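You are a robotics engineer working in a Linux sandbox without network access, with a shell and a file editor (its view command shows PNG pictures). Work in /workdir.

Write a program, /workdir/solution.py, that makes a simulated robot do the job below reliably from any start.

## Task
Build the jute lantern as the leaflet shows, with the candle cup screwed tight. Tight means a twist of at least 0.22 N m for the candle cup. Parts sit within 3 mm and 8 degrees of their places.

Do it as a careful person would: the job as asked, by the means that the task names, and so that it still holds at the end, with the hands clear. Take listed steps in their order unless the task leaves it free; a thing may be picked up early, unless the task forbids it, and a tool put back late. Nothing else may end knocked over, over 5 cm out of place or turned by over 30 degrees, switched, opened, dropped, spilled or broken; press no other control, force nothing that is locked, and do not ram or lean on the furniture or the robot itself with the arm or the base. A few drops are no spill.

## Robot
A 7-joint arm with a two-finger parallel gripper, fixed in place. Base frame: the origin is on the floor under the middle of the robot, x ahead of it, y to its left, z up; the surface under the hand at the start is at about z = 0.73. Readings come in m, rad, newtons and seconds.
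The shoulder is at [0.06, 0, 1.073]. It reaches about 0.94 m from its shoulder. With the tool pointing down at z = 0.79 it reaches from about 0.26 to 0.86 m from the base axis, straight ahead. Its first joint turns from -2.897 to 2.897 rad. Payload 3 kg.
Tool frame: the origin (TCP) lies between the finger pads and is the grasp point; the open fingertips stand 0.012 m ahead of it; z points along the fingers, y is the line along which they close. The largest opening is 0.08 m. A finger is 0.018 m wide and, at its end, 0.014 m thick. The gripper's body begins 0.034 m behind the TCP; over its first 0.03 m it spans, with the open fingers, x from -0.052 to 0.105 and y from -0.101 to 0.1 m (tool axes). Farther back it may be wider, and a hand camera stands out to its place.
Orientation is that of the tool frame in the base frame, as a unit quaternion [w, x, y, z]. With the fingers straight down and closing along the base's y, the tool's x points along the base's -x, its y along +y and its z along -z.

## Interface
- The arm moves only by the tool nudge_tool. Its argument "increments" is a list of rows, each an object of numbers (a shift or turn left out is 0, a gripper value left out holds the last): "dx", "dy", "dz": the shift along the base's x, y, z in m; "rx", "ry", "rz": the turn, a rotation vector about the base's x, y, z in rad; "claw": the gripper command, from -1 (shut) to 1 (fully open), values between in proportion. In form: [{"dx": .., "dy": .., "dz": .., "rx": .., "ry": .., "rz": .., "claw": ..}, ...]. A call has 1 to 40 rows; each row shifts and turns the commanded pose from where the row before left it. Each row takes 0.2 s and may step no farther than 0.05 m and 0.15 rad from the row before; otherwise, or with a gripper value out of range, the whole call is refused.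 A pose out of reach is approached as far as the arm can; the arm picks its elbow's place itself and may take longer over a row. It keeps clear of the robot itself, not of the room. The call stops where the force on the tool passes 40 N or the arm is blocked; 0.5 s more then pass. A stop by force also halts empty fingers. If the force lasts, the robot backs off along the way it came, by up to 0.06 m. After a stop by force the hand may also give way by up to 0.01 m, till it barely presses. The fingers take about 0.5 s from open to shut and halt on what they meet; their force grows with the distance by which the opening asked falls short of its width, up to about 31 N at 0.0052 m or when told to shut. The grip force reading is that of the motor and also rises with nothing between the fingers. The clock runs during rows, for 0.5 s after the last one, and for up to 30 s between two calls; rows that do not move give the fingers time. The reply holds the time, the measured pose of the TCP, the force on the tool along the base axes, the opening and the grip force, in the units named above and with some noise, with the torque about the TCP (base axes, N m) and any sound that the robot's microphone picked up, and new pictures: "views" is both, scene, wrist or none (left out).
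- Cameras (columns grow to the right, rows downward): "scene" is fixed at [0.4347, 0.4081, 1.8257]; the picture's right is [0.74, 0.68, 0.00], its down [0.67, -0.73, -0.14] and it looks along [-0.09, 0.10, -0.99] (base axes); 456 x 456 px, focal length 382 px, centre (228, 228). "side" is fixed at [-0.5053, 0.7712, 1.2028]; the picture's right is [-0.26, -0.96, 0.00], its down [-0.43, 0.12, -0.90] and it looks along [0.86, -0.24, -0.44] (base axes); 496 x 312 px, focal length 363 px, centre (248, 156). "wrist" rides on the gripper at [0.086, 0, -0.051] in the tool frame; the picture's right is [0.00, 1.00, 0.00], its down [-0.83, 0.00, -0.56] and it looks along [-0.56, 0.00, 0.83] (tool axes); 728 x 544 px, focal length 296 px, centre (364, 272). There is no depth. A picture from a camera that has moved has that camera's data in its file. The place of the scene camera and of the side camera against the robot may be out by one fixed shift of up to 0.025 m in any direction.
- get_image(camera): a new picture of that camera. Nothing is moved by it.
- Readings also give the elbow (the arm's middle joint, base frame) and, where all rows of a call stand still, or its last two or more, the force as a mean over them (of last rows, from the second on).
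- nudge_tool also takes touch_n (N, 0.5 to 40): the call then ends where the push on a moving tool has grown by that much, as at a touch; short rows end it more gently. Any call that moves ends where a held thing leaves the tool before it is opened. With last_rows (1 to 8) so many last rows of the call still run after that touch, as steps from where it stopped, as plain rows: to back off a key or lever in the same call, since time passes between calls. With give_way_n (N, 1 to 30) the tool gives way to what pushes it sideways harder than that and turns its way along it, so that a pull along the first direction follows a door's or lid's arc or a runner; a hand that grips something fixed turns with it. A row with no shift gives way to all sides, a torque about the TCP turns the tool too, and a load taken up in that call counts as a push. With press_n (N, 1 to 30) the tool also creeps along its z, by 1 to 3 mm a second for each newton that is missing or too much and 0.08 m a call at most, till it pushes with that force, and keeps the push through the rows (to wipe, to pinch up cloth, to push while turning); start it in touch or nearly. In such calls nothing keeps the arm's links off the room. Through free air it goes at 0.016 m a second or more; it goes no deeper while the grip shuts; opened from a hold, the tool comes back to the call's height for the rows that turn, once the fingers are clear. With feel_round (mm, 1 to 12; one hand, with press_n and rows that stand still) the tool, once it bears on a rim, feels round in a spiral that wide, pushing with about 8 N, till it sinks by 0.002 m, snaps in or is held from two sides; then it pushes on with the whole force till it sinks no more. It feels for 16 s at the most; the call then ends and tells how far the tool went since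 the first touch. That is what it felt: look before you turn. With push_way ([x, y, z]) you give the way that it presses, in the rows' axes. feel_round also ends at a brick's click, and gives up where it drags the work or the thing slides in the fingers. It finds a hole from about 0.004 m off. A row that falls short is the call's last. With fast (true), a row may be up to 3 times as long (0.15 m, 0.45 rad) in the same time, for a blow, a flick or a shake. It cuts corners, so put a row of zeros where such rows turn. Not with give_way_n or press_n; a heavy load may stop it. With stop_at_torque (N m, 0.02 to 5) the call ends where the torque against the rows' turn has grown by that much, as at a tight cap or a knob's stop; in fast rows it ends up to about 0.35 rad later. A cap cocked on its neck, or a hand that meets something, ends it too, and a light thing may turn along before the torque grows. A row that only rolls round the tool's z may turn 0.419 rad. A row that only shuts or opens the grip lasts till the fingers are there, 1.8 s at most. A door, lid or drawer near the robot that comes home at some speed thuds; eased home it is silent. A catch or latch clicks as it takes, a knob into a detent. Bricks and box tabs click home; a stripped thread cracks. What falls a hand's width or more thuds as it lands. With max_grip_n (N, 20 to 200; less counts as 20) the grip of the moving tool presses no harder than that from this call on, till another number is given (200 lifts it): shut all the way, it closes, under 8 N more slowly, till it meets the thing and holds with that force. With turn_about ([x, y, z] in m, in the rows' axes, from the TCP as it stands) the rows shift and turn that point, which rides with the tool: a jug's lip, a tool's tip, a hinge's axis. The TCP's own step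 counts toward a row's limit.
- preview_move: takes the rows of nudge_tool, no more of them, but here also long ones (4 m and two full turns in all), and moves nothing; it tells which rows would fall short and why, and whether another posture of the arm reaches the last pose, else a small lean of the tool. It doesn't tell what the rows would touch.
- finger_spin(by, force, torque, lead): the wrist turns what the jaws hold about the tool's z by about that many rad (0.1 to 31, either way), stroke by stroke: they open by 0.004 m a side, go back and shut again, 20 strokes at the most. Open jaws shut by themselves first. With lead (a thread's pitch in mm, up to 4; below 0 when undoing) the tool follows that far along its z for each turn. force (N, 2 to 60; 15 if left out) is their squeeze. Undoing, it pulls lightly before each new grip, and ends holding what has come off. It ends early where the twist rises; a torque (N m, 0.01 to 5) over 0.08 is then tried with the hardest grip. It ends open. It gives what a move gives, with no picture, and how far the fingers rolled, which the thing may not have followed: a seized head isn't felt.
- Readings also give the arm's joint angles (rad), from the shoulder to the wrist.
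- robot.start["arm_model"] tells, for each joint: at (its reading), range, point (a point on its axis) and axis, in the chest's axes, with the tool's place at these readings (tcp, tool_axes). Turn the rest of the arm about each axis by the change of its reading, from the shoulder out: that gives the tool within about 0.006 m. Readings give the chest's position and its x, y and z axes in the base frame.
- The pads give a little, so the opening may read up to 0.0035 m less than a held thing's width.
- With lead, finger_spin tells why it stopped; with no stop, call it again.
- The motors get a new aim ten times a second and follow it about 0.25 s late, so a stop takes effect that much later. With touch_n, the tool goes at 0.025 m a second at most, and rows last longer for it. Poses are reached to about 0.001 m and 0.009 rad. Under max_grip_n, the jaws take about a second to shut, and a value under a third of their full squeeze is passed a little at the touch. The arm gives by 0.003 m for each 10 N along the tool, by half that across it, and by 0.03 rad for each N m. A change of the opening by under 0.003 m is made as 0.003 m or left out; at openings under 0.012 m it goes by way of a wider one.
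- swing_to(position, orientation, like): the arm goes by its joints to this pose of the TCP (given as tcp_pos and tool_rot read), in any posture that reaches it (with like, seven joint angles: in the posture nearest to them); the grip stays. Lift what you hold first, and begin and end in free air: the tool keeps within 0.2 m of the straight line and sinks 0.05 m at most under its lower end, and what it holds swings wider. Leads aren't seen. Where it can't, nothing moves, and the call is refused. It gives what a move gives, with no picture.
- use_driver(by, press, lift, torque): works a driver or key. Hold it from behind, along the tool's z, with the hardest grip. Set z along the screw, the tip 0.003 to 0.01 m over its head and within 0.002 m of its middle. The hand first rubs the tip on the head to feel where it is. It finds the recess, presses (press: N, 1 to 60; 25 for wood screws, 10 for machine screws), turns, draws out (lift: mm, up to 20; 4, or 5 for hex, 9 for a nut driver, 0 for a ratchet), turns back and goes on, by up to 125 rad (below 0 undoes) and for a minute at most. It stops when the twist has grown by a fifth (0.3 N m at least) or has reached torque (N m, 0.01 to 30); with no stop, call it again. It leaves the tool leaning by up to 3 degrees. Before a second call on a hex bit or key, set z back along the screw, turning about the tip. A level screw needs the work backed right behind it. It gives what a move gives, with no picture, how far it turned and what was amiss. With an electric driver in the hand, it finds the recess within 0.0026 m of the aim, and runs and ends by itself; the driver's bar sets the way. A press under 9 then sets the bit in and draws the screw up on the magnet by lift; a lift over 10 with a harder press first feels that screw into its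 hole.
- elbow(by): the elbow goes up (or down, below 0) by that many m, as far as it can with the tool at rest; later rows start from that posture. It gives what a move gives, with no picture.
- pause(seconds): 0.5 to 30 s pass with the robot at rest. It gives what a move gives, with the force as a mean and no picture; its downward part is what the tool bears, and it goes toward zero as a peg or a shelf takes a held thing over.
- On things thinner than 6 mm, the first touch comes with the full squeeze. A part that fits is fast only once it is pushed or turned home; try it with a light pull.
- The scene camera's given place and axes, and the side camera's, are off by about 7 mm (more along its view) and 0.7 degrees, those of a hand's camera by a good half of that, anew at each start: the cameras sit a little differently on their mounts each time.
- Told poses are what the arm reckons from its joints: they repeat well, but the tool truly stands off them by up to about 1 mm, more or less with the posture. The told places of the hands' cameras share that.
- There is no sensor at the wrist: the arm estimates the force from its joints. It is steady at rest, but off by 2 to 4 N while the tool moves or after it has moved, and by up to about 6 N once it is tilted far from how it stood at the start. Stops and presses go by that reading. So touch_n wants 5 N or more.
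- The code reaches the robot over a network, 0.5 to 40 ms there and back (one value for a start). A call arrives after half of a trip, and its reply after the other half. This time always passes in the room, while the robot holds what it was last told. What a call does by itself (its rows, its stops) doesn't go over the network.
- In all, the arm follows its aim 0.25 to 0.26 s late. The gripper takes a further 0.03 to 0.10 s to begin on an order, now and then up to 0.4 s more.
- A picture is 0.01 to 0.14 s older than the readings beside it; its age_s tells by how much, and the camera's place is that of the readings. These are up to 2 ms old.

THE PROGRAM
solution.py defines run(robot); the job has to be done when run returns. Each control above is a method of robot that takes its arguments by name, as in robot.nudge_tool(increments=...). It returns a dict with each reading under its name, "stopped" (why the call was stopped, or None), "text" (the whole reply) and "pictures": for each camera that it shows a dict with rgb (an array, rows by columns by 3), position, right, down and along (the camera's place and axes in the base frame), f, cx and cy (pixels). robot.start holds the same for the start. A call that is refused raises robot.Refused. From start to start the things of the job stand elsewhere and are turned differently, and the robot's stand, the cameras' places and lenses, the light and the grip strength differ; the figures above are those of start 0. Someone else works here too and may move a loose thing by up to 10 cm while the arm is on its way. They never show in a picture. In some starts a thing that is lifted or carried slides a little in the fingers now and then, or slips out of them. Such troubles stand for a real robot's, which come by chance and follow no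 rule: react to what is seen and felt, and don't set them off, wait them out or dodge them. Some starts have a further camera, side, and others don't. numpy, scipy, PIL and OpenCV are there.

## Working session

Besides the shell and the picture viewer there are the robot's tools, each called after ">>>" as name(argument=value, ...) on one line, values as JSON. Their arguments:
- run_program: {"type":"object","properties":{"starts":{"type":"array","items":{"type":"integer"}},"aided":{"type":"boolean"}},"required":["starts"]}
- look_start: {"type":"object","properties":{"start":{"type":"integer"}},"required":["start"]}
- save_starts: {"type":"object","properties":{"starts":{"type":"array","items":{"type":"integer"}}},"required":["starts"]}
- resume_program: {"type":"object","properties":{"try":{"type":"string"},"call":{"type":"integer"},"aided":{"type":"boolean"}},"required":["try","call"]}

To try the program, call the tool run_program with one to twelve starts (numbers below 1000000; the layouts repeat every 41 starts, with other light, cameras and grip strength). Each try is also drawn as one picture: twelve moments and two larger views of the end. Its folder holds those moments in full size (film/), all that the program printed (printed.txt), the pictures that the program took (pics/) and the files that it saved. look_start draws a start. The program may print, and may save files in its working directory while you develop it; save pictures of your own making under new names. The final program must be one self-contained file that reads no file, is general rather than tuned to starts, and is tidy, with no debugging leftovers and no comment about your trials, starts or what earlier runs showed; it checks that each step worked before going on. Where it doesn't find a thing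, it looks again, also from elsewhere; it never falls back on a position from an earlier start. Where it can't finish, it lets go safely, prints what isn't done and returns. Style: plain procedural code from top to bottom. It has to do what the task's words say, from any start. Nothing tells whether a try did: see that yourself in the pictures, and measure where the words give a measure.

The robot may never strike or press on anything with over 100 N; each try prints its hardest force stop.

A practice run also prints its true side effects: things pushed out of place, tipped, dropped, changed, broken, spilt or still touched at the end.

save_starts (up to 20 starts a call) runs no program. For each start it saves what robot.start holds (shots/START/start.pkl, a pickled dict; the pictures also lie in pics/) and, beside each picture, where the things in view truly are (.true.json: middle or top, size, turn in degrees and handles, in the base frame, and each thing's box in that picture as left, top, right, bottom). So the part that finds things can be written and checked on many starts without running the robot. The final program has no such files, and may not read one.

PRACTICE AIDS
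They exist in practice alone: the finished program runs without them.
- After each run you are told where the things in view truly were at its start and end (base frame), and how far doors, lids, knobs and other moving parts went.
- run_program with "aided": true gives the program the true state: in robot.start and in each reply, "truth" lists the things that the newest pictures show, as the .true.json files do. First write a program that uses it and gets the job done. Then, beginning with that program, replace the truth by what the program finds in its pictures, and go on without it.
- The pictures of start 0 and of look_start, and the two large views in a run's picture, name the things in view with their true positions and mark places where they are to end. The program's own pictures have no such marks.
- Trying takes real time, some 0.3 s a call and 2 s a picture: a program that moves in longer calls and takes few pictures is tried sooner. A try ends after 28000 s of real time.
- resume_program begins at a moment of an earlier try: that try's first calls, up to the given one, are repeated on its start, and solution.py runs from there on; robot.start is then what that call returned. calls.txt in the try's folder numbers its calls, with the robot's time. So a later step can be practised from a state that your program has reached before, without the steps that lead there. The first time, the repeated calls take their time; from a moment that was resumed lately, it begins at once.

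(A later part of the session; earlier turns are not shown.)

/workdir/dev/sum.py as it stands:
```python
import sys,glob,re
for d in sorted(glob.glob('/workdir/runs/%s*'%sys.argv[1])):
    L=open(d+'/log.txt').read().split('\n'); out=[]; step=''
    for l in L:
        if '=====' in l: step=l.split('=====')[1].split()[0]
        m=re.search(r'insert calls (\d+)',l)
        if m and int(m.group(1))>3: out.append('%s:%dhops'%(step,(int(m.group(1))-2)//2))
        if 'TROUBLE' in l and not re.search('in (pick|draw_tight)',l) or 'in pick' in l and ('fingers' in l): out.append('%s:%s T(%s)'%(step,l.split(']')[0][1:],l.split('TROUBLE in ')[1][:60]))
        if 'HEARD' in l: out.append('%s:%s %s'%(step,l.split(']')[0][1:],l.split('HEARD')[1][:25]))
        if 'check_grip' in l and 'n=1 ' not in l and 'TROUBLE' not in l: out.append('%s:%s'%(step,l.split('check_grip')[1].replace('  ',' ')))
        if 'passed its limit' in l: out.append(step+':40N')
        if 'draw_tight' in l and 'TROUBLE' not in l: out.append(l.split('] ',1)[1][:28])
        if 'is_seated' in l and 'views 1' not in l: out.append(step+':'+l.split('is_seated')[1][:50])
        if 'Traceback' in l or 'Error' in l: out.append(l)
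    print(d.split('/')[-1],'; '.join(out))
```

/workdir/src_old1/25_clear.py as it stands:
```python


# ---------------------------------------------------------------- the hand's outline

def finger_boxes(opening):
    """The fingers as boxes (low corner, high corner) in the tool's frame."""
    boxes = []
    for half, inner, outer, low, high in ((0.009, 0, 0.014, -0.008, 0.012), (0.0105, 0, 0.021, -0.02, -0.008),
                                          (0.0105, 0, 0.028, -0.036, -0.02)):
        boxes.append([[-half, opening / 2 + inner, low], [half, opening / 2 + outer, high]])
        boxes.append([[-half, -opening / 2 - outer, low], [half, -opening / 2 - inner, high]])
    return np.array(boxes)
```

>>> run_program(starts=[11,12,13,14,15,16,17,18], aided=true)

```text
start 11: the program ran to its end; ended at 956 s after 512 calls; force stops 0; side effects: none; picture: runs/031_start11/film.png
truly, at the start (base frame, m): wound drum middle [0.425, 0.375, 0.749], turned 41.0 degrees; walnut disc middle [0.345, 0.625, 0.743], turned -17.0 degrees; wound drum middle [0.46, 0.635, 0.749], turned 126.0 degrees; walnut disc middle [0.33, 0.541, 0.743], turned 141.0 degrees; wound drum middle [0.61, 0.603, 0.745], turned 76.0 degrees; walnut disc middle [0.43, 0.54, 0.743], turned 130.0 degrees; wound drum middle [0.42, 0.477, 0.747], turned 67.0 degrees; slotted lantern floor middle [0.316, -0.033, 0.748], turned 97.0 degrees; battery candle middle [0.48, -0.102, 0.764], turned 61.0 degrees; wound shade panel middle [0.514, 0.007, 0.783], turned -87.0 degrees; wound shade panel middle [0.564, 0.01, 0.783], turned -87.0 degrees; wound shade panel middle [0.523, -0.132, 0.783], turned -87.0 degrees; wound shade panel middle [0.573, -0.129, 0.783],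 turned -87.0 degrees; lantern roof middle [0.333, -0.192, 0.756], turned 97.0 degrees; candle cup middle [0.456, 0.029, 0.75], turned -7.0 degrees; lantern foot middle [0.465, 0.22, 0.813], turned -90.0 degrees
truly, at the end (base frame, m): wound drum middle [0.464, 0.219, 0.765], turned 6.0 degrees; walnut disc middle [0.464, 0.218, 0.843], turned -51.0 degrees; wound drum middle [0.464, 0.22, 0.797], turned 91.0 degrees; walnut disc middle [0.465, 0.22, 0.781], turned 119.0 degrees; wound drum middle [0.464, 0.218, 0.828], turned -97.0 degrees; walnut disc middle [0.464, 0.219, 0.813], turned 95.0 degrees; wound drum middle [0.465, 0.219, 0.857], turned 31.0 degrees; slotted lantern floor middle [0.464, 0.219, 0.876], turned 78.0 degrees; battery candle middle [0.465, 0.218, 0.924], turned 115.0 degrees; wound shade panel middle [0.422, 0.228, 0.917], turned -102.0 degrees; wound shade panel middle [0.455, 0.177, 0.917], turned 167.0 degrees; wound shade panel middle [0.506, 0.209, 0.917], turned -102.0 degrees; wound shade panel middle [0.474, 0.261, 0.917], turned -12.0 degrees; lantern roof middle [0.464, 0.219, 0.97], turned 167.0 degrees; candle cup middle [0.464, 0.219, 0.898], turned -86.0 degrees; lantern foot middle [0.464, 0.219, 0.813], turned -103.0 degrees
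The lantern is built.

start 12: the program ran to its end; ended at 892 s after 491 calls; force stops 0; side effects: none; picture: runs/031_start12/film.png
truly, at the start (base frame, m): wound drum middle [0.66, 0.392, 0.749], turned -30.0 degrees; walnut disc middle [0.52, 0.515, 0.743], turned -114.0 degrees; wound drum middle [0.556, 0.582, 0.749], turned 2.0 degrees; walnut disc middle [0.584, 0.485, 0.743], turned -28.0 degrees; wound drum middle [0.473, 0.591, 0.748], turned -114.0 degrees; walnut disc middle [0.5, 0.342, 0.743], turned -105.0 degrees; wound drum middle [0.558, 0.399, 0.747], turned -16.0 degrees; slotted lantern floor middle [0.562, -0.01, 0.748], turned -115.0 degrees; battery candle middle [0.57, -0.243, 0.764], turned 146.0 degrees; wound shade panel middle [0.676, -0.059, 0.783], turned -94.0 degrees; wound shade panel middle [0.726, -0.063, 0.783], turned -94.0 degrees; wound shade panel middle [0.666, -0.199, 0.783], turned -94.0 degrees; wound shade panel middle [0.716, -0.203, 0.783], turned -94.0 degrees; lantern roof middle [0.46, -0.172, 0.756], turned -100.0 degrees; candle cup middle [0.605, -0.125, 0.75], turned -173.0 degrees; shade board middle [0.586, -0.123, 0.739], turned -94.0 degrees
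truly, at the end (base frame, m): wound drum middle [0.615, 0.17, 0.765], turned -107.0 degrees; walnut disc middle [0.614, 0.169, 0.813], turned -145.0 degrees; wound drum middle [0.614, 0.169, 0.797], turned -74.0 degrees; walnut disc middle [0.615, 0.17, 0.843], turned -60.0 degrees; wound drum middle [0.614, 0.17, 0.828], turned -169.0 degrees; walnut disc middle [0.614, 0.169, 0.781], turned -136.0 degrees; wound drum middle [0.615, 0.169, 0.857], turned -4.0 degrees; slotted lantern floor middle [0.615, 0.17, 0.876], turned -102.0 degrees; battery candle middle [0.615, 0.171, 0.924], turned -157.0 degrees; wound shade panel middle [0.624, 0.212, 0.917], turned 168.0 degrees; wound shade panel middle [0.606, 0.128, 0.917], turned 168.0 degrees; wound shade panel middle [0.657, 0.161, 0.917], turned -102.0 degrees; wound shade panel middle [0.573, 0.178, 0.917], turned -102.0 degrees; lantern roof middle [0.616, 0.171, 0.971], turned -102.0 degrees; candle cup middle [0.615, 0.17, 0.898], turned 113.0 degrees; lantern foot middle [0.615, 0.17, 0.813], turned -100.0 degrees
The lantern is built.

start 13: the program ran to its end; ended at 978 s after 523 calls; force stops 0; side effects: none; picture: runs/031_start13/film.png
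truly, at the start (base frame, m): wound drum middle [0.356, 0.609, 0.749], turned 96.0 degrees; walnut disc middle [0.047, 0.63, 0.743], turned -45.0 degrees; wound drum middle [0.104, 0.733, 0.749], turned -105.0 degrees; walnut disc middle [0.097, 0.616, 0.743], turned -48.0 degrees; wound drum middle [0.204, 0.836, 0.748], turned -81.0 degrees; walnut disc middle [0.172, 0.664, 0.743], turned -49.0 degrees; wound drum middle [0.172, 0.548, 0.747], turned 102.0 degrees; slotted lantern floor middle [0.457, 0.207, 0.748], turned -42.0 degrees; battery candle middle [0.74, 0.177, 0.764], turned -152.0 degrees; wound shade panel middle [0.588, 0.338, 0.783], turned -42.0 degrees; wound shade panel middle [0.621, 0.376, 0.783], turned -42.0 degrees; wound shade panel middle [0.692, 0.245, 0.783], turned -42.0 degrees; wound shade panel middle [0.726, 0.282, 0.783], turned -42.0 degrees; lantern roof middle [0.567, 0.103, 0.756], turned -88.0 degrees; candle cup middle [0.531, 0.262, 0.75], turned 56.0 degrees; drum board middle [0.188, 0.645, 0.737], turned -45.0 degrees
truly, at the end (base frame, m): wound drum middle [0.421, 0.449, 0.765], turned 84.0 degrees; walnut disc middle [0.42, 0.449, 0.843], turned -99.0 degrees; wound drum middle [0.421, 0.449, 0.797], turned -169.0 degrees; walnut disc middle [0.42, 0.449, 0.781], turned -99.0 degrees; wound drum middle [0.421, 0.449, 0.828], turned 136.0 degrees; walnut disc middle [0.42, 0.449, 0.813], turned -80.0 degrees; wound drum middle [0.421, 0.448, 0.857], turned 71.0 degrees; slotted lantern floor middle [0.421, 0.449, 0.876], turned -57.0 degrees; battery candle middle [0.42, 0.449, 0.924], turned -30.0 degrees; wound shade panel middle [0.384, 0.426, 0.917], turned -57.0 degrees; wound shade panel middle [0.444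, 0.413, 0.917], turned -147.0 degrees; wound shade panel middle [0.457, 0.472, 0.917], turned -57.0 degrees; wound shade panel middle [0.397, 0.486, 0.917], turned -147.0 degrees; lantern roof middle [0.422, 0.45, 0.97], turned -57.0 degrees; candle cup middle [0.421, 0.449, 0.898], turned -84.0 degrees; lantern foot middle [0.421, 0.449, 0.813], turned -54.0 degrees
Setback: the brown drum slipped out of the fingers.
The lantern is built.

start 14: the program ran to its end; ended at 956 s after 504 calls; force stops 0; side effects: none; picture: runs/031_start14/film.png
truly, at the start (base frame, m): wound drum middle [0.113, 0.395, 0.749], turned -91.0 degrees; walnut disc middle [-0.025, 0.566, 0.743], turned -45.0 degrees; wound drum middle [0.053, 0.644, 0.749], turned -45.0 degrees; walnut disc middle [0.077, 0.56, 0.743], turned 90.0 degrees; wound drum middle [0.119, 0.709, 0.748], turned -13.0 degrees; walnut disc middle [0.216, 0.505, 0.743], turned -3.0 degrees; wound drum middle [0.164, 0.472, 0.747], turned 154.0 degrees; slotted lantern floor middle [0.397, 0.13, 0.748], turned -151.0 degrees; battery candle middle [0.702, 0.11, 0.764], turned -142.0 degrees; wound shade panel middle [0.537, 0.242, 0.783], turned -45.0 degrees; wound shade panel middle [0.572, 0.278, 0.783], turned -45.0 degrees; wound shade panel middle [0.636, 0.144, 0.783], turned -45.0 degrees; wound shade panel middle [0.671, 0.18, 0.783], turned -45.0 degrees; lantern roof middle [0.505, 0.043, 0.756], turned 137.0 degrees; candle cup middle [0.519, 0.171, 0.75], turned -15.0 degrees; shade board middle [0.527, 0.133, 0.739], turned -45.0 degrees
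truly, at the end (base frame, m): wound drum middle [0.351, 0.379, 0.765], turned -146.0 degrees; walnut disc middle [0.35, 0.379, 0.813], turned -101.0 degrees; wound drum middle [0.35, 0.379, 0.797], turned -101.0 degrees; walnut disc middle [0.351, 0.378, 0.843], turned 33.0 degrees; wound drum middle [0.35, 0.379, 0.828], turned -68.0 degrees; walnut disc middle [0.351, 0.378, 0.781], turned -14.0 degrees; wound drum middle [0.351, 0.379, 0.857], turned 120.0 degrees; slotted lantern floor middle [0.35, 0.379, 0.876], turned -146.0 degrees; battery candle middle [0.351, 0.378, 0.924], turned -18.0 degrees; wound shade panel middle [0.386, 0.403, 0.917], turned -56.0 degrees; wound shade panel middle [0.328, 0.413, 0.917], turned -146.0 degrees; wound shade panel middle [0.374, 0.343, 0.917], turned -146.0 degrees; wound shade panel middle [0.314, 0.356, 0.917], turned -56.0 degrees; lantern roof middle [0.35, 0.379, 0.971], turned -147.0 degrees; candle cup middle [0.35, 0.379, 0.898], turned -83.0 degrees; lantern foot middle [0.35, 0.379, 0.813], turned -56.0 degrees
Setback: the fingers did not close on the walnut disc.
The lantern is built.

start 15: the program ran to its end; ended at 919 s after 498 calls; force stops 0; side effects: none; picture: runs/031_start15/film.png
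truly, at the start (base frame, m): wound drum middle [0.59, 0.279, 0.749], turned 46.0 degrees; walnut disc middle [0.495, 0.362, 0.743], turned 178.0 degrees; wound drum middle [0.574, 0.435, 0.749], turned -110.0 degrees; walnut disc middle [0.492, 0.43, 0.743], turned 11.0 degrees; wound drum middle [0.695, 0.395, 0.748], turned -61.0 degrees; walnut disc middle [0.508, 0.304, 0.743], turned -143.0 degrees; wound drum middle [0.585, 0.357, 0.747], turned -87.0 degrees; slotted lantern floor middle [0.507, -0.059, 0.748], turned 178.0 degrees; battery candle middle [0.519, -0.149, 0.764], turned 122.0 degrees; wound shade panel middle [0.664, -0.105, 0.783], turned -92.0 degrees; wound shade panel middle [0.714, -0.107, 0.783], turned -92.0 degrees; wound shade panel middle [0.66, -0.245, 0.783], turned -92.0 degrees; wound shade panel middle [0.71, -0.247, 0.783], turned -92.0 degrees; lantern roof middle [0.573, -0.315, 0.756], turned -179.0 degrees; candle cup middle [0.619, -0.116, 0.75], turned -104.0 degrees; shade board middle [0.577, -0.173, 0.739], turned -92.0 degrees
truly, at the end (base frame, m): wound drum middle [0.617, 0.12, 0.765], turned 10.0 degrees; walnut disc middle [0.617, 0.12, 0.843], turned 142.0 degrees; wound drum middle [0.616, 0.12, 0.797], turned -145.0 degrees; walnut disc middle [0.617, 0.119, 0.813], turned -1.0 degrees; wound drum middle [0.617, 0.12, 0.828], turned -90.0 degrees; walnut disc middle [0.617, 0.12, 0.781], turned 137.0 degrees; wound drum middle [0.617, 0.12, 0.857], turned -124.0 degrees; slotted lantern floor middle [0.617, 0.12, 0.876], turned 166.0 degrees; battery candle middle [0.616, 0.12, 0.924], turned 153.0 degrees; wound shade panel middle [0.606, 0.078, 0.917], turned 166.0 degrees; wound shade panel middle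 [0.659, 0.109, 0.917], turned -104.0 degrees; wound shade panel middle [0.627, 0.162, 0.917], turned 166.0 degrees; wound shade panel middle [0.575, 0.131, 0.917], turned -104.0 degrees; lantern roof middle [0.618, 0.12, 0.97], turned -104.0 degrees; candle cup middle [0.617, 0.12, 0.898], turned -177.0 degrees; lantern foot middle [0.617, 0.12, 0.813], turned -103.0 degrees
Setback: the yellow drum is not where it was seen.
The lantern is built.

start 16: the program ran to its end; ended at 868 s after 479 calls; force stops 0; side effects: none; picture: runs/031_start16/film.png
truly, at the start (base frame, m): wound drum middle [0.632, 0.241, 0.749], turned 169.0 degrees; walnut disc middle [0.431, 0.307, 0.743], turned -121.0 degrees; wound drum middle [0.56, 0.427, 0.749], turned 32.0 degrees; walnut disc middle [0.453, 0.516, 0.743], turned -20.0 degrees; wound drum middle [0.697, 0.375, 0.748], turned -25.0 degrees; walnut disc middle [0.463, 0.37, 0.743], turned 148.0 degrees; wound drum middle [0.548, 0.276, 0.747], turned -91.0 degrees; slotted lantern floor middle [0.448, -0.165, 0.748], turned 92.0 degrees; battery candle middle [0.618, -0.363, 0.764], turned -6.0 degrees; wound shade panel middle [0.627, -0.151, 0.783], turned -91.0 degrees; wound shade panel middle [0.677, -0.152, 0.783], turned -91.0 degrees; wound shade panel middle [0.625, -0.291, 0.783], turned -91.0 degrees; wound shade panel middle [0.675, -0.292, 0.783], turned -91.0 degrees; lantern roof middle [0.42, -0.31, 0.756], turned 20.0 degrees; candle cup middle [0.564, -0.246, 0.75], turned 16.0 degrees; lantern foot middle [0.565, 0.07, 0.813], turned -90.0 degrees
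truly, at the end (base frame, m): wound drum middle [0.564, 0.07, 0.765], turned 134.0 degrees; walnut disc middle [0.564, 0.069, 0.843], turned -179.0 degrees; wound drum middle [0.564, 0.069, 0.797], turned -25.0 degrees; walnut disc middle [0.564, 0.069, 0.781], turned -75.0 degrees; wound drum middle [0.564, 0.069, 0.828], turned 8.0 degrees; walnut disc middle [0.564, 0.069, 0.813], turned 136.0 degrees; wound drum middle [0.564, 0.069, 0.857], turned -150.0 degrees; slotted lantern floor middle [0.565, 0.069, 0.876], turned 167.0 degrees; battery candle middle [0.565, 0.069, 0.924], turned 138.0 degrees; wound shade panel middle [0.574, 0.111, 0.917], turned 167.0 degrees; wound shade panel middle [0.607, 0.06, 0.917], turned -103.0 degrees; wound shade panel middle [0.555, 0.028, 0.917], turned 167.0 degrees; wound shade panel middle [0.523, 0.079, 0.917], turned -103.0 degrees; lantern roof middle [0.566, 0.069, 0.97], turned 77.0 degrees; candle cup middle [0.564, 0.069, 0.898], turned -53.0 degrees; lantern foot middle [0.564, 0.069, 0.813], turned -103.0 degrees
The lantern is built.

start 17: the program ran to its end; ended at 965 s after 502 calls; force stops 0; side effects: none; picture: runs/031_start17/film.png
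truly, at the start (base frame, m): wound drum middle [0.597, 0.4, 0.749], turned 63.0 degrees; walnut disc middle [0.335, 0.508, 0.743], turned -92.0 degrees; wound drum middle [0.398, 0.452, 0.749], turned -6.0 degrees; walnut disc middle [0.353, 0.56, 0.743], turned -47.0 degrees; wound drum middle [0.599, 0.506, 0.748], turned 14.0 degrees; walnut disc middle [0.451, 0.543, 0.743], turned -164.0 degrees; wound drum middle [0.398, 0.384, 0.747], turned -126.0 degrees; slotted lantern floor middle [0.311, -0.107, 0.748], turned -87.0 degrees; battery candle middle [0.458, -0.322, 0.764], turned -153.0 degrees; wound shade panel middle [0.496, -0.109, 0.783], turned -87.0 degrees; wound shade panel middle [0.546, -0.107, 0.783], turned -87.0 degrees; wound shade panel middle [0.502, -0.249, 0.783], turned -87.0 degrees; wound shade panel middle [0.552, -0.246, 0.783], turned -87.0 degrees; lantern roof middle [0.349, -0.317, 0.756], turned 0.0 degrees; candle cup middle [0.436, -0.089, 0.75], turned -165.0 degrees; drum board middle [0.441, 0.414, 0.737], turned -92.0 degrees
truly, at the end (base frame, m): wound drum middle [0.466, 0.121, 0.765], turned 31.0 degrees; walnut disc middle [0.466, 0.121, 0.843], turned -145.0 degrees; wound drum middle [0.466, 0.121, 0.797], turned -58.0 degrees; walnut disc middle [0.465, 0.121, 0.781], turned -100.0 degrees; wound drum middle [0.466, 0.121, 0.828], turned -15.0 degrees; walnut disc middle [0.467, 0.121, 0.813], turned 143.0 degrees; wound drum middle [0.466, 0.121, 0.857], turned -158.0 degrees; slotted lantern floor middle [0.466, 0.121, 0.876], turned -11.0 degrees; battery candle middle [0.466, 0.12, 0.924], turned -98.0 degrees; wound shade panel middle [0.458, 0.079, 0.917], turned 169.0 degrees; wound shade panel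 middle [0.424, 0.128, 0.917], turned -101.0 degrees; wound shade panel middle [0.475, 0.163, 0.917], turned 169.0 degrees; wound shade panel middle [0.508, 0.112, 0.917], turned -101.0 degrees; lantern roof middle [0.467, 0.121, 0.97], turned 79.0 degrees; candle cup middle [0.466, 0.121, 0.898], turned 165.0 degrees; lantern foot middle [0.466, 0.121, 0.813], turned -99.0 degrees
The lantern is built.

start 18: the program ran to its end; ended at 924 s after 488 calls; force stops 0; side effects: none; picture: runs/031_start18/film.png
truly, at the start (base frame, m): wound drum middle [0.215, 0.468, 0.749], turned -48.0 degrees; walnut disc middle [0.008, 0.644, 0.743], turned -18.0 degrees; wound drum middle [0.115, 0.608, 0.749], turned -9.0 degrees; walnut disc middle [0.06, 0.684, 0.743], turned -152.0 degrees; wound drum middle [-0.032, 0.591, 0.748], turned -42.0 degrees; walnut disc middle [0.107, 0.495, 0.743], turned -64.0 degrees; wound drum middle [0.212, 0.559, 0.747], turned -29.0 degrees; slotted lantern floor middle [0.438, 0.197, 0.748], turned 123.0 degrees; battery candle middle [0.594, 0.174, 0.764], turned -33.0 degrees; wound shade panel middle [0.597, 0.292, 0.783], turned -45.0 degrees; wound shade panel middle [0.632, 0.327, 0.783], turned -45.0 degrees; wound shade panel middle [0.696, 0.193, 0.783], turned -45.0 degrees; wound shade panel middle [0.731, 0.228, 0.783], turned -45.0 degrees; lantern roof middle [0.573, 0.055, 0.756], turned -45.0 degrees; candle cup middle [0.697, 0.103, 0.75], turned 18.0 degrees; lantern foot middle [0.385, 0.414, 0.813], turned -45.0 degrees
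truly, at the end (base frame, m): wound drum middle [0.385, 0.414, 0.765], turned -80.0 degrees; walnut disc middle [0.385, 0.414, 0.781], turned -28.0 degrees; wound drum middle [0.385, 0.414, 0.797], turned -64.0 degrees; walnut disc middle [0.386, 0.413, 0.843], turned 152.0 degrees; wound drum middle [0.386, 0.413, 0.828], turned -99.0 degrees; walnut disc middle [0.385, 0.414, 0.813], turned -120.0 degrees; wound drum middle [0.385, 0.413, 0.857], turned -85.0 degrees; slotted lantern floor middle [0.386, 0.414, 0.876], turned 124.0 degrees; battery candle middle [0.385, 0.414, 0.924], turned 0.0 degrees; wound shade panel middle [0.422, 0.438, 0.917], turned -56.0 degrees; wound shade panel middle [0.41, 0.378, 0.917], turned -146.0 degrees; wound shade panel middle [0.349, 0.39, 0.917], turned -56.0 degrees; wound shade panel middle [0.362, 0.45, 0.917], turned -146.0 degrees; lantern roof middle [0.386, 0.413, 0.97], turned 34.0 degrees; candle cup middle [0.386, 0.414, 0.898], turned -69.0 degrees; lantern foot middle [0.386, 0.414, 0.813], turned -56.0 degrees
The lantern is built.
```

```bash
cd /workdir && python dev/sum.py 031; grep -h "measure_tenon" runs/031*/log.txt | cut -d' ' -f4-| tr '\n' ';'
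```

```text
031_start11 3:1hops; 5:4hops; 6: e=0.78 n=31 slide [-0.0, -0.0, 3.2] twist [-0.  0.1 -0. ] err [0.2, -0.8, 0.3] yaw -0.0; draw_tight True turned 13.6 ; 11: e=0.48 n=31 slide [0.0, 0.3, -0.0] twist [-0.1 -0.  0. ] err [0.4, 0.2, -2.3] yaw 0.0; 12: True panel views 2 like 0.96 e=0.42 off [-1.0, -0; 15:6hops
031_start12 1:63 v19  thud; 9:1hops; draw_tight True turned 10.0 
031_start13 1:50 v15 T(pick the brown drum slipped out of the fingers last fit 0.46); 1:92 v25  thud; 3:1hops; 5:1hops; 7:2hops; draw_tight True turned 9.6 [
031_start14 1:57 v17  thud; 2:71 v20 T(pick the fingers did not close on the walnut disc last fit 0); 8:1hops; draw_tight True turned 11.5 
031_start15 1:55 v17  thud; 5:143 v37 T(examine the yellow drum is not where it was seen last fit 0.); draw_tight True turned 13.5 ; 11: e=0.61 n=31 slide [0.0, 0.1, -0.0] twist [0. 0.1 0. ] err [0.5, 0.6, -2.3] yaw 0.0
031_start16 1:1hops; 1:55 v17  thud; 3:1hops; 9:1hops; draw_tight True turned 12.7 
031_start17 8: e=0.79 n=31 slide [-0.0, -0.1, 4.3] twist [0.1 0.1 1.9] err [-0.2, 0.7, -0.5] yaw -0.4; 8:10hops; draw_tight True turned 9.8 [; 12: e=0.77 n=31 slide [0.4, -0.1, 6.5] twist [ 0. -0.1 0.4] err [-0.3, -0.1, -1.4] yaw -0.3
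031_start18 draw_tight True turned 10.7 
yaw 0.8 true -90.0;yaw -1.2 true -90.0;yaw 42.4 true -45.0;yaw 45.1 true -45.0;yaw 88.6 true -90.0;yaw 90.0 true -90.0;yaw 87.5 true -90.0;yaw 44.2 true -45.0;
```

```bash
cd /workdir && ls && wc -l src/*.py && cat build.sh && cat src/10_base.py src/20_shapes.py
```

```text
build.sh
dev
pics
runs
shots
solution.py
src
src_old1
start0
v
  166 src/10_base.py
  112 src/20_shapes.py
   98 src/25_clear.py
  146 src/30_vision.py
   56 src/35_calib.py
   54 src/40_find.py
  148 src/50_survey.py
  140 src/60_pick.py
  204 src/70_place.py
   62 src/90_run.py
 1186 total
#!/bin/bash
# build.sh            dev build
# build.sh final      clean build
# build.sh RUN CALL [experiment.py]   dev build that resumes
cd /workdir
if [ "$1" = final ]; then cat src/*.py > solution.py; exit; fi
cat src/*.py dev/debug.py > solution.py
if [ -n "$2" ]; then python - "$1" "$2" >> solution.py <<'P'
import pickle,sys,base64,zlib
d=pickle.load(open(sys.argv[1]+'/dev.pkl','rb')); c=int(sys.argv[2])
s=d['states'].get(c) or [v for v in d['views'] if v['call']==c][0]['state']
print('RESUME=(%d,%r)'%(c,base64.b64encode(zlib.compress(s)).decode()))
P
fi
if [ -n "$3" ]; then cat $3 >> solution.py; fi
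"""Builds the jute lantern: drums and discs, floor, candle cup, candle, four panels, roof."""
from types import SimpleNamespace

import cv2
import numpy as np
from scipy.ndimage import gaussian_filter1d
from scipy.optimize import least_squares
from scipy.spatial.transform import Rotation

TABLE, BOARD = 0.730, 0.738
ARM = np.array([0.06, 0.0, 1.073])
REACH = 0.703
UP = np.array([0.0, 0.0, 1.0])
FLIP = np.diag([-1.0, 1.0, -1.0])


class Trouble(Exception):
    """A step cannot be done the way it was tried."""


# ---------------------------------------------------------------- poses (4 x 4 matrices)

def turn(vector):
    return Rotation.from_rotvec(vector).as_matrix()


def turn_of(matrix):
    return Rotation.from_matrix(matrix).as_rotvec()


def frame(position, axes=np.eye(3)):
    pose = np.eye(4)
    pose[:3, :3], pose[:3, 3] = axes, position
    return pose


def upright(position, yaw=0.0):
    return frame(position, turn(UP * yaw))


def shifted(pose, by):
    return frame(pose[:3, 3] + by, pose[:3, :3])


def apply(pose, points):
    return np.asarray(points) @ pose[:3, :3].T + pose[:3, 3]


def unit(vectors):
    return vectors / (np.linalg.norm(vectors, axis=-1, keepdims=True) + 1e-12)


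def wrap(angle, period=2 * np.pi):
    return (angle + period / 2) % period - period / 2


def bearing(vector):
    return np.arctan2(vector[1], vector[0])


def heading(angle):
    return np.array([np.cos(angle), np.sin(angle), 0.0])


def lean_of(axis):
    """The shortest turn that takes the vertical to this axis."""
    return unit(np.cross(UP, axis)) * np.arccos(np.clip(axis[2], -1, 1))


def yaw_of(axes):
    return bearing((turn(-lean_of(axes[:, 2])) @ axes)[:, 0])


def hand(yaw, pitch=0.0):
    """Tool axes with the fingers down and the camera looking towards yaw; pitch swings the fingers that way."""
    return turn(UP * yaw) @ turn([0, -pitch, 0]) @ FLIP


# ---------------------------------------------------------------- the arm

def side_of(point):
    return bearing(point - ARM)


def wrist_angle(pose):
    """The hand's yaw against the arm's own direction, counted from the middle of the last joint's range."""
    return wrap(yaw_of(pose[:3, :3] @ FLIP) - side_of(pose[:3, 3]) - 0.8)


def stretch(pose):
    """How far the wrist is from the shoulder when the tool has this pose."""
    arm = pose[:3, 3] - 0.207 * pose[:3, 2] - ARM
    return np.hypot(arm @ pose[:3, 2], np.linalg.norm(np.cross(arm, pose[:3, 2])) - 0.088)


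def strain(pose):
    """How awkward a pose is for the arm; above 1 it is out of the question."""
    far, twist = stretch(pose), abs(wrist_angle(pose))
    return 0.1 * max(0, far - 0.66) / 0.04 + 0.02 * twist ** 2 + (far > REACH) + (twist > 2.5)


def within_reach(pose):
    """The pose, drawn in towards the arm as far as that takes."""
    while stretch(pose) > REACH:
        pose = shifted(pose, -0.003 * unit((pose[:3, 3] - ARM) * [1, 1, 0]))
    return pose


def take_reply(w, reply):
    s, x, y, z = reply["tool_rot"]
    w.reply = reply
    w.tool = frame(reply["tcp_pos"], Rotation.from_quat([x, y, z, s]).as_matrix())
    w.width = reply["grip_width"]
    return reply


def way_between(start, goal, step, turn_step):
    """Poses from start to goal that curve round the arm's base and turn the wrist the way its range allows."""
    ends = [np.r_[side_of(pose[:3, 3]), np.hypot(*(pose[:2, 3] - ARM[:2])), pose[2, 3], wrist_angle(pose),
                  lean_of(-pose[:3, 2])] for pose in (start, goal)]
    change = ends[1] - ends[0]
    length = np.linalg.norm(change[:3] * [max(ends[0][1], ends[1][1]), 1, 1])
    swing = abs(change[0] + change[3]) + np.linalg.norm(change[4:])
    count = int(max(1, np.ceil(length / step), np.ceil(swing / turn_step)))
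    return [frame(ARM * [1, 1, 0] + heading(side) * radius + UP * height, turn(lean) @ hand(side + wrist + 0.8))
            for side, radius, height, wrist, *lean in np.linspace(*ends, count + 1)[1:]]


def claw(opening):
    return float(np.clip(opening / 0.04 - 1, -1, 1))


def follow(w, poses, opening=None, **options):
    """Goes through the poses, one a row; gives the reason if the arm was stopped on its way."""
    rows = [dict(zip(("dx", "dy", "dz", "rx", "ry", "rz"),
                     np.r_[pose[:3, 3] - last[:3, 3], turn_of(pose[:3, :3] @ last[:3, :3].T)].tolist()))
            for last, pose in zip([w.tool] + poses, poses)]
    if opening is not None:
        rows[0]["claw"] = claw(opening)
    for first in range(0, len(rows), 40):
        if take_reply(w, w.robot.nudge_tool(increments=rows[first:first + 40], **options))["stopped"]:
            break
    if w.held and (w.width < 0.6 * w.held.width or w.reply["finger_force"] < 1.5):
        name, w.held = w.held.kind.name, None
        raise Trouble(f"the {name} slipped out of the fingers")
    return w.reply["stopped"]


def move(w, goal, step=0.035, **options):
    return follow(w, way_between(w.tool, goal, step, min(0.14, 8 * step)), **options)


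def feel(w, goal, step=0.002):
    """Goes slowly to the goal; tells whether it got there without a touch."""
    return not move(w, goal, step, touch_n=7)


def grip(w, opening):
    """Sets the opening; gives the width at which the fingers come to rest."""
    if take_reply(w, w.robot.nudge_tool(increments=[{"claw": claw(opening)}, {}, {}]))["stopped"]:
        take_reply(w, w.robot.nudge_tool(increments=[{}, {}, {}]))
    return w.width


def at_height(pose, z):
    return shifted(pose, UP * (z - pose[2, 3]))


# ---------------------------------------------------------------- shapes
# An edge sample is a row of five vectors: its point, the edge's direction, the normals of the two faces that
# meet there, and the side on which it is darker (zero if that depends on the background).

def ring(radius, z, face=1, wall=1, dark=0):
    """The rim of a round face that looks up (face 1) or down; wall -1 is a hole's; dark -1 is darker inside."""
    angles = np.linspace(0, 2 * np.pi, int(np.clip(radius * 3000, 20, 80)), endpoint=False)
    out = np.c_[np.cos(angles), np.sin(angles), 0 * angles]
    return np.stack([out * radius + UP * z, np.cross(UP, out), out * 0 + UP * face, out * wall, out * dark], 1)


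def line(start, end, first, second, dark=(0, 0, 0)):
    start, end = np.array(start, float), np.array(end, float)
    count = int(np.clip(np.linalg.norm(end - start) / 0.003, 4, 24))
    shares = (np.arange(count) + 0.75) / (count + 0.5)
    return np.array([[start + (end - start) * share, unit(end - start), first, second, dark] for share in shares])


def around(edges, count=4):
    """The edges, repeated evenly round the vertical."""
    return np.concatenate([edges @ turn(UP * 2 * np.pi * k / count).T for k in range(count)])


def square(half, z, face=1, wall=1, dark=0, length=None):
    length = length or half
    return around(line([half, -length, z], [half, length, z], UP * face, [wall, 0, 0], [dark, 0, 0]))


def shape(*edges, barrels=(), core=0.0, light=1.0):
    """Barrels are round walls (radius, from, to) seen by their outline; with a core they are a square's corners.

    light weighs brightness against hue.
    """
    return SimpleNamespace(edges=np.concatenate([np.zeros((0, 5, 3)), *edges]), barrels=barrels, core=core, light=light)


def patch(inner, outer, z):
    """Points spread over a level ring."""
    angles, radii = np.arange(90) * 2.4, np.linspace(inner, outer, 90)
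    return np.c_[radii * np.cos(angles), radii * np.sin(angles), 0 * radii + z]


def part(name, form, face, height, radius, paint, hue, grip=0.0, width=0.0, period=0.0, soft=False):
    """A part has its origin under its middle. face is the height of the edges that show best from above.

    paint are points that show its hue, which is counted from the foot's. It is held at the height grip, where it
    is width wide. period is its symmetry (0: round).
    """
    return SimpleNamespace(name=name, form=form, face=face, height=height, radius=radius, paint=paint,
                           hue=np.array(hue), grip=grip, width=width, period=period, soft=soft)


def drum(colour, radius, height, hue):
    form = shape(ring(HOLE, height, wall=-1, dark=-1), ring(radius - 0.002, height), ring(radius - 0.0002, 0.0024, -1),
                 barrels=[(radius - 0.0002, 0.0024, height - 0.0024)])
    return part(colour + " drum", form, height, height, radius, patch(0.01, radius - 0.0025, height), hue,
                height - 0.001, 2 * radius, soft=True)


def panel_form(thick, end_weight):
    half, top, edges = 0.0378, 0.09, []
    for side in (-1, 1):
        edges.append(line([-half, side * thick, top], [half, side * thick, top], UP, [0, side, 0]))
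        edges += [line([side * half, -thick, z], [side * half, thick, z], face, [side, 0, 0])
                  for z, face in ((top, UP), (0, -UP))] * end_weight
        for face in (-1, 1):
            for low, high in ((0, 0.012), (0.081, top)):
                corner = np.array([side * half, face * thick, 0])
                edges.append(line(corner + UP * low, corner + UP * high, [side, 0, 0], [0, face, 0]))
    return shape(*edges)


def floor_form():
    ends = [line([0.0405, side * 0.0386, RIM], [0.0455, side * 0.0386, RIM], UP, [0, -side, 0], [0, -side, 0])
            for side in (-1, 1)]
    return shape(square(0.052, RIM), square(0.04585, RIM, wall=-1, dark=-1, length=0.037),
                 square(0.0402, RIM, dark=1, length=0.034), square(0.035, RIM, wall=-1, dark=-1),
                 around(np.concatenate(ends)), ring(0.0139, 0.02), square(0.0044, 0.02, wall=-1, dark=-1, length=0.0035))


HOLE, RIM, SLOT = 0.0075, 0.018, 0.043
BASE, SHOULDER, TENON, STUD = 0.024, 0.136, 0.156, 0.166

FOOT = part("foot", shape(ring(0.0647, 0.022), ring(0.0069, 0.022, -1), ring(0.0061, SHOULDER), ring(0.0021, STUD),
                          barrels=[(0.0069, BASE, SHOULDER - 0.001), (0.0029, TENON + 0.001, STUD - 0.002)], light=0.4),
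            0.022, STUD, 0.065, patch(0.035, 0.06, 0.022), (0, 0))
SQUARE = shape(barrels=[(0.0003, SHOULDER + 0.002, TENON - 0.001)], core=0.0037)
BROWN = drum("brown", 0.029, 0.022, (0.05, 0.02))
RED = drum("red", 0.026, 0.022, (0.21, -0.04))
YELLOW = drum("yellow", 0.023, 0.020, (0.02, 0.17))
WHITE = drum("white", 0.020, 0.018, (-0.05, -0.09))
DISC = part("walnut disc", shape(ring(HOLE, 0.01, wall=-1, dark=-1), ring(0.014, 0.01), ring(0.016, 0.008),
                                 ring(0.016, 0.002, -1), barrels=[(0.016, 0.002, 0.008)]),
            0.01, 0.01, 0.016, patch(0.009, 0.013, 0.01), (0.07, -0.11), 0.0135, 0.032)
FLOOR = part("floor", floor_form(), RIM, 0.02, 0.052, patch(0.017, 0.033, 0.008), (0.01, 0.03), 0.0215, 0.028, np.pi / 2)
CUP = part("candle cup", shape(ring(0.0187, 0.024, wall=-1), ring(0.0218, 0.024), ring(0.0216, 0.008, -1),
                               barrels=[(0.0217, 0.008, 0.023)]),
           0.024, 0.024, 0.022, patch(0.004, 0.021, 0.024), (0.16, 0.88), 0.02, 0.044)
CANDLE = part("candle", shape(ring(0.0174, 0.04), ring(0.0179, 0.003, -1), barrels=[(0.0179, 0.004, 0.039)]),
              0.04, 0.053, 0.018, patch(0.007, 0.016, 0.04), (-0.1, -0.12), 0.034, 0.036)
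PANEL = part("panel", panel_form(0.0025, 1), 0.09, 0.09, 0.038, np.linspace([-0.035, 0, 0.09], [0.035, 0, 0.09], 30),
             (0.01, -0.01), 0.075, 0.007, np.pi)
EDGE_ON = panel_form(0.002, 3)
ROOF = part("roof", shape(square(0.054, 0.013), square(0.054, 0, -1), ring(0.0455, 0.016, dark=1), ring(0.006, 0.036),
                          barrels=[(0.01, 0.023, 0.033)]),
            0.015, 0.036, 0.054, patch(0.02, 0.042, 0.016), (0.01, 0.01), 0.032, 0.02, np.pi / 2)
PEG = part("peg", shape(ring(0.0055, 0.011, dark=1), barrels=[(0.006, 0, 0.01)]), 0.011, 0.011, 0.006,
           patch(0, 0.004, 0.011), (0.1, 0.08))
RINGS = [BROWN, DISC, RED, DISC, YELLOW, DISC, WHITE]
PARTS = RINGS + [FLOOR, CUP, CANDLE] + [PANEL] * 4 + [ROOF]
```

```bash
cd /workdir && cat src/25_clear.py src/30_vision.py
```

```text
# ---------------------------------------------------------------- keeping the hand clear

BODY = np.array([[[-0.022, -0.103, -0.11], [0.022, 0.103, -0.034]], [[-0.033, -0.103, -0.11], [0.033, 0.103, -0.053]],
                 [[-0.055, -0.03, -0.11], [0.0, 0.03, -0.046]], [[0.072, -0.018, -0.11], [0.109, 0.018, -0.04]],
                 [[0.03, -0.018, -0.11], [0.072, 0.018, -0.063]], [[-0.062, -0.062, -0.3], [0.062, 0.062, -0.1]]])


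def finger_boxes(opening):
    """The fingers as boxes (low corner, high corner) in the tool's frame."""
    boxes = []
    for half, outer, low, high in ((0.009, 0.014, -0.008, 0.012), (0.0105, 0.021, -0.02, -0.008),
                                   (0.0105, 0.028, -0.036, -0.02)):
        boxes.append([[-half, opening / 2, low], [half, opening / 2 + outer, high]])
        boxes.append([[-half, -opening / 2 - outer, low], [half, -opening / 2, high]])
    return np.array(boxes)


def corners(low, high):
    return np.array(np.meshgrid(*zip(low, high))).reshape(3, -1).T


def thing(kind, pose, score=1.0):
    return SimpleNamespace(kind=kind, pose=pose, score=score)


def bulk(item):
    """Points all over a thing, down to the table."""
    points = apply(item.pose, np.r_[item.kind.form.edges[::2, 0], item.kind.paint[::3], [UP * item.kind.height]])
    if item.kind is FOOT:
        points = np.r_[points, apply(item.pose, ring(0.007, STUD)[::4, 0])]
    points = np.concatenate([points - UP * drop for drop in np.arange(0, points[:, 2].max() - TABLE, 0.012)])
    points = points[points[:, 2] > TABLE]
    return points[np.unique((points / 0.004).round(), axis=0, return_index=True)[1]]


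def obstacles(w, near, but=None):
    """Points on everything known that stands near this place."""
    items = [thing(FOOT, w.foot)] + built(w) + w.loose + w.fixed
    points = np.concatenate([w.leaflet] + [bulk(item) for item in items if item is not but
                                           and np.hypot(*(item.pose[:2, 3] - near[:2])) < 0.3])
    return points[np.hypot(*(points[:, :2] - near[:2]).T) < 0.22]


def built(w):
    """The parts that are on the lantern, with their poses in the room."""
    return [thing(item.kind, w.foot @ item.pose) for item in w.built]


def clearance(tool, opening, points):
    """The smallest gap between the hand and the points; below 0 they are inside it."""
    local = apply(np.linalg.inv(tool), points).astype(np.float32)
    boxes = np.r_[BODY, finger_boxes(opening)].astype(np.float32)
    local = local[(np.abs(local - [0.025, 0, -0.14]) < [0.11, 0.125, 0.175]).all(1)]
    return np.maximum(boxes[:, :1] - local, local - boxes[:, 1:]).max(2).min(initial=0.02)


def lifted_clear(w, pose, opening, also=()):
    """The pose, within reach and raised until the hand is clear of everything."""
    points = np.concatenate([obstacles(w, pose[:3, 3])] + [bulk(item) for item in also])
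    while clearance(within_reach(pose), opening, points) < 0.012:
        pose = shifted(pose, UP * 0.005)
    return within_reach(pose)


def go(w, goal, **options):
    if move(w, goal, **options):
        raise Trouble("the arm met something on its way")


def travel(w, goal, opening=None):
    """Goes to the goal: straight if that is near and free, else up, over everything and down."""
    way = way_between(w.tool, goal, 0.01, 0.1)
    points = obstacles(w, goal[:3, 3]) if len(way) < 12 and not w.held else None
    if points is None or min(clearance(pose, max(opening or 0, w.width), points) for pose in way) < 0.008:
        top = max([TABLE + STUD] + [item.pose[2, 3] + item.kind.height for item in built(w)])
        hang = max(0.02, w.tool[2, 3] - (w.tool @ w.held.pose)[2, 3]) if w.held else 0.02
        height = max(top + hang + 0.025, min(w.tool[2, 3], goal[2, 3]))
        if w.tool[2, 3] < height - 0.002:
            go(w, within_reach(at_height(w.tool, height)), step=0.025)
        go(w, within_reach(at_height(goal, max(height, goal[2, 3]))), opening=opening)
        mend_posture(w)
    go(w, goal, step=0.025, opening=opening)


def mend_posture(w):
    """Brings the elbow back on top if it has wandered to the side."""
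    joints = w.reply["joint angles"]
    if abs(joints[2]) > 0.8 and not w.held:
        side = side_of(w.tool[:3, 3])
        like = [side, joints[1] * np.cos(joints[2]), 0.0, joints[3], 0.0, joints[5], -0.8 - wrist_angle(w.tool)]
        go(w, within_reach(at_height(w.tool, max(w.tool[2, 3], 1.08))))
        try:
            take_reply(w, w.robot.swing_to(position=w.reply["tcp_pos"], orientation=w.reply["tool_rot"],
                                           like=[float(angle) for angle in like]))
        except w.robot.Refused:
            take_reply(w, w.robot.elbow(by=0.2))


# ---------------------------------------------------------------- pictures

def camera_axes(picture):
    left, _, right = np.linalg.svd(np.array([picture["right"], picture["down"], picture["along"]]).T)
    return left @ right


def snap(w):
    """A picture from the hand's camera, taken at rest."""
    picture = take_reply(w, w.robot.nudge_tool(increments=[{}], views="wrist"))["pictures"]["wrist"]
    return make_view(w, picture)


def make_view(w, picture):
    """The picture with the poses of tool and camera, and with a mask of what the hand leaves free."""
    tool = frame(w.tool[:3, 3], camera_axes(picture) @ w.told_mount[:3, :3].T)
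    rgb = picture["rgb"].astype(np.float32)
    view = SimpleNamespace(rgb=rgb, tool=tool, camera=tool @ w.mount, f=picture["f"],
                           centre=np.array([picture["cx"], picture["cy"]]) - 0.5)
    view.free = np.zeros(rgb.shape[:2], np.uint8)
    view.free[3:int(project(view, apply(tool, [0.022, 0, -0.033]))[1]), 3:-3] = 255
    for low, high in finger_boxes(w.width):
        cover(view, apply(tool, corners(low - 0.002, high + 0.001)))
    return view


def cover(view, points):
    """Takes the area that these points span out of the picture's mask."""
    if apply(np.linalg.inv(view.camera), points)[:, 2].min() > 0.005:
        hull = cv2.convexHull(project(view, points).round().astype(np.int32))
        cv2.fillConvexPoly(view.free, hull, 0)
        cv2.polylines(view.free, [hull], True, 0, 7)


def without(view, items):
    """A copy of the view in which these things are masked out."""
    view = SimpleNamespace(**{**vars(view), "free": view.free.copy()})
    for item in items:
        cover(view, apply(item.pose, np.r_[item.kind.form.edges[:, 0], [UP * item.kind.height]]))
    return view


def project(view, points):
    local = (np.asarray(points) - view.camera[:3, 3]) @ view.camera[:3, :3]
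    return local[..., :2] / np.maximum(local[..., 2:], 1e-3) * view.f + view.centre


def sample(image, pixels, how=cv2.INTER_LINEAR):
    grid = np.clip(pixels, -99, 9999).astype(np.float32).reshape(len(pixels), -1, 2)
    values = cv2.remap(image, grid[..., 0], grid[..., 1], how, borderMode=cv2.BORDER_REPLICATE)
    return values.reshape(pixels.shape[:-1] + image.shape[2:])


def in_sight(view, pixels):
    return sample(view.free, pixels, cv2.INTER_NEAREST) > 0


def outline(view, form, pose):
    """The shape's edge samples that face the camera: points, pixels, normals in the picture and darker sides."""
    eye = apply(np.linalg.inv(pose), view.camera[:3, 3])
    edges = [form.edges]
    for radius, low, high in form.barrels:
        if np.hypot(*eye[:2]) > 1.5 * radius:
            for side in (-1, 1):
                out = heading(bearing(eye) + side * np.arccos((radius + form.core) / np.hypot(*eye[:2])))
                rim = out * radius + np.sign(out) * form.core
                edges.append(line(rim + UP * low, rim + UP * high, unit(eye - rim), unit(eye - rim)))
    edges = np.concatenate(edges)
    sight = unit(eye - edges[:, 0])
    edges = edges[((edges[:, 2:4] * sight[:, None]).sum(2).max(1) > 0.05)
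                  & (np.abs((edges[:, 1] * sight).sum(1)) < 0.985)]
    points = apply(pose, edges[:, 0])
    pixels = project(view, points)
    along, dark = (project(view, apply(pose, edges[:, 0] + edges[:, k] * 1e-4)) - pixels for k in (1, 4))
    normals = unit(along)[:, ::-1] * [-1, 1]
    keep = in_sight(view, pixels) if len(pixels) else np.zeros(0, bool)
    return points[keep], pixels[keep], normals[keep], np.sign((dark * normals).sum(1).round(9))[keep]


def nearest_edges(view, form, pixels, normals, dark, spread):
    """How far along its normal each sample's edge lies in the picture, and how clear that edge is (0 to 1)."""
    blur = np.clip(0.5 * spread, 0.7, 2.5)
    reach = np.ceil(2.5 * spread + 3 * blur)
    steps = np.arange(-reach, reach + 0.1, 0.5)
    across = pixels[:, None] + steps[:, None] * normals[:, None]
    along = (normals[:, ::-1] * [-1, 1])[:, None]
    colours = sum(sample(view.rgb, across + along * k, cv2.INTER_CUBIC) for k in np.array([-1.5, 0, 1.5]) * blur) / 3
    mean = colours.mean(1, keepdims=True) + 12
    slope = gaussian_filter1d(colours, 2 * blur, axis=1, order=1) * 3 * blur / np.linalg.norm(mean, axis=2, keepdims=True)
    light = (slope * unit(mean)).sum(2)
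    hue = np.linalg.norm(slope - light[..., None] * unit(mean), axis=2)
    strength = np.hypot(light * form.light, hue * 3)
    before, here, after = strength[:, 2:-4], strength[:, 3:-3], strength[:, 4:-2]
    peak = (here >= before) & (here > after) & (light[:, 3:-3] * dark[:, None] <= 0)
    offsets = steps[3:-3] + 0.25 * (after - before) / np.maximum(2 * here - before - after, 1e-9)
    clear = peak * here ** 2 / (here ** 2 + 0.06 ** 2)
    best = (peak * here / (here + 0.15) * np.exp(-0.5 * (offsets / spread) ** 2)).argmax(1)
    rows = np.arange(len(best))
    return np.where(peak[rows, best], offsets[rows, best], 0), clear[rows, best]


def fit(views, form, pose, slack, spreads=(3, 2, 1.5, 1, 1), mount_slack=None):
    """Moves the shape until its edges lie on those in the pictures.

    slack tells how far it may shift along and turn about its own axes. With mount_slack the camera's seat on
    the hand is fitted as well. Gives the pose and the share of the edges that were found.
    """
    slack = np.r_[slack, np.zeros(6) if mount_slack is None else mount_slack]
    total, found = np.zeros(12), 0.0
    for spread in spreads:
        slopes, offsets, clears = [np.zeros((0, 12))], [[]], [[]]
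        for view in views:
            points, pixels, normals, dark = outline(view, form, pose)
            if len(points):
                offset, clear = nearest_edges(view, form, pixels, normals, dark, spread)
                local = apply(np.linalg.inv(view.camera), points)
                pull = np.c_[normals * view.f, -((pixels - view.centre) * normals).sum(1)] / local[:, 2:]
                own = pull @ view.camera[:3, :3].T @ pose[:3, :3]
                arms = apply(np.linalg.inv(pose), points)
                slopes.append(np.c_[own, np.cross(arms, own), -pull, -np.cross(local, pull)] * slack)
                offsets.append(offset)
                clears.append(clear)
        slopes, offsets, clears = np.concatenate(slopes), np.concatenate(offsets), np.concatenate(clears)
        if len(offsets) < 12:
            return pose, 0.0
        step = np.zeros(12)
        for scale in (1.0, 0.7, 0.5, 0.4):
            weights = clears / (1 + ((offsets - slopes @ step) / (scale * spread)) ** 2) / spread ** 2
            step = np.linalg.solve((slopes.T * weights) @ slopes + np.eye(12), (slopes.T * weights) @ offsets - total)
        total += step
        found = np.mean(clears * np.exp(-((offsets - slopes @ step) / 0.9) ** 2))
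        step = step * slack
        pose = pose @ frame(step[:3], turn(step[3:6]))
        for view in views:
            view.camera = view.camera @ frame(step[6:9], turn(step[9:]))
    return pose, found


def from_above(view, centre, half, scale):
    """The picture as a map of the level plane through centre: colours, what is in sight, and the map's points."""
    steps = np.arange(-half, half, scale)
    points = np.dstack(np.meshgrid(steps, steps) + (np.zeros((len(steps), len(steps))),)) + centre
    pixels = project(view, points)
    return sample(view.rgb, pixels, cv2.INTER_CUBIC).clip(0), in_sight(view, pixels), points
```

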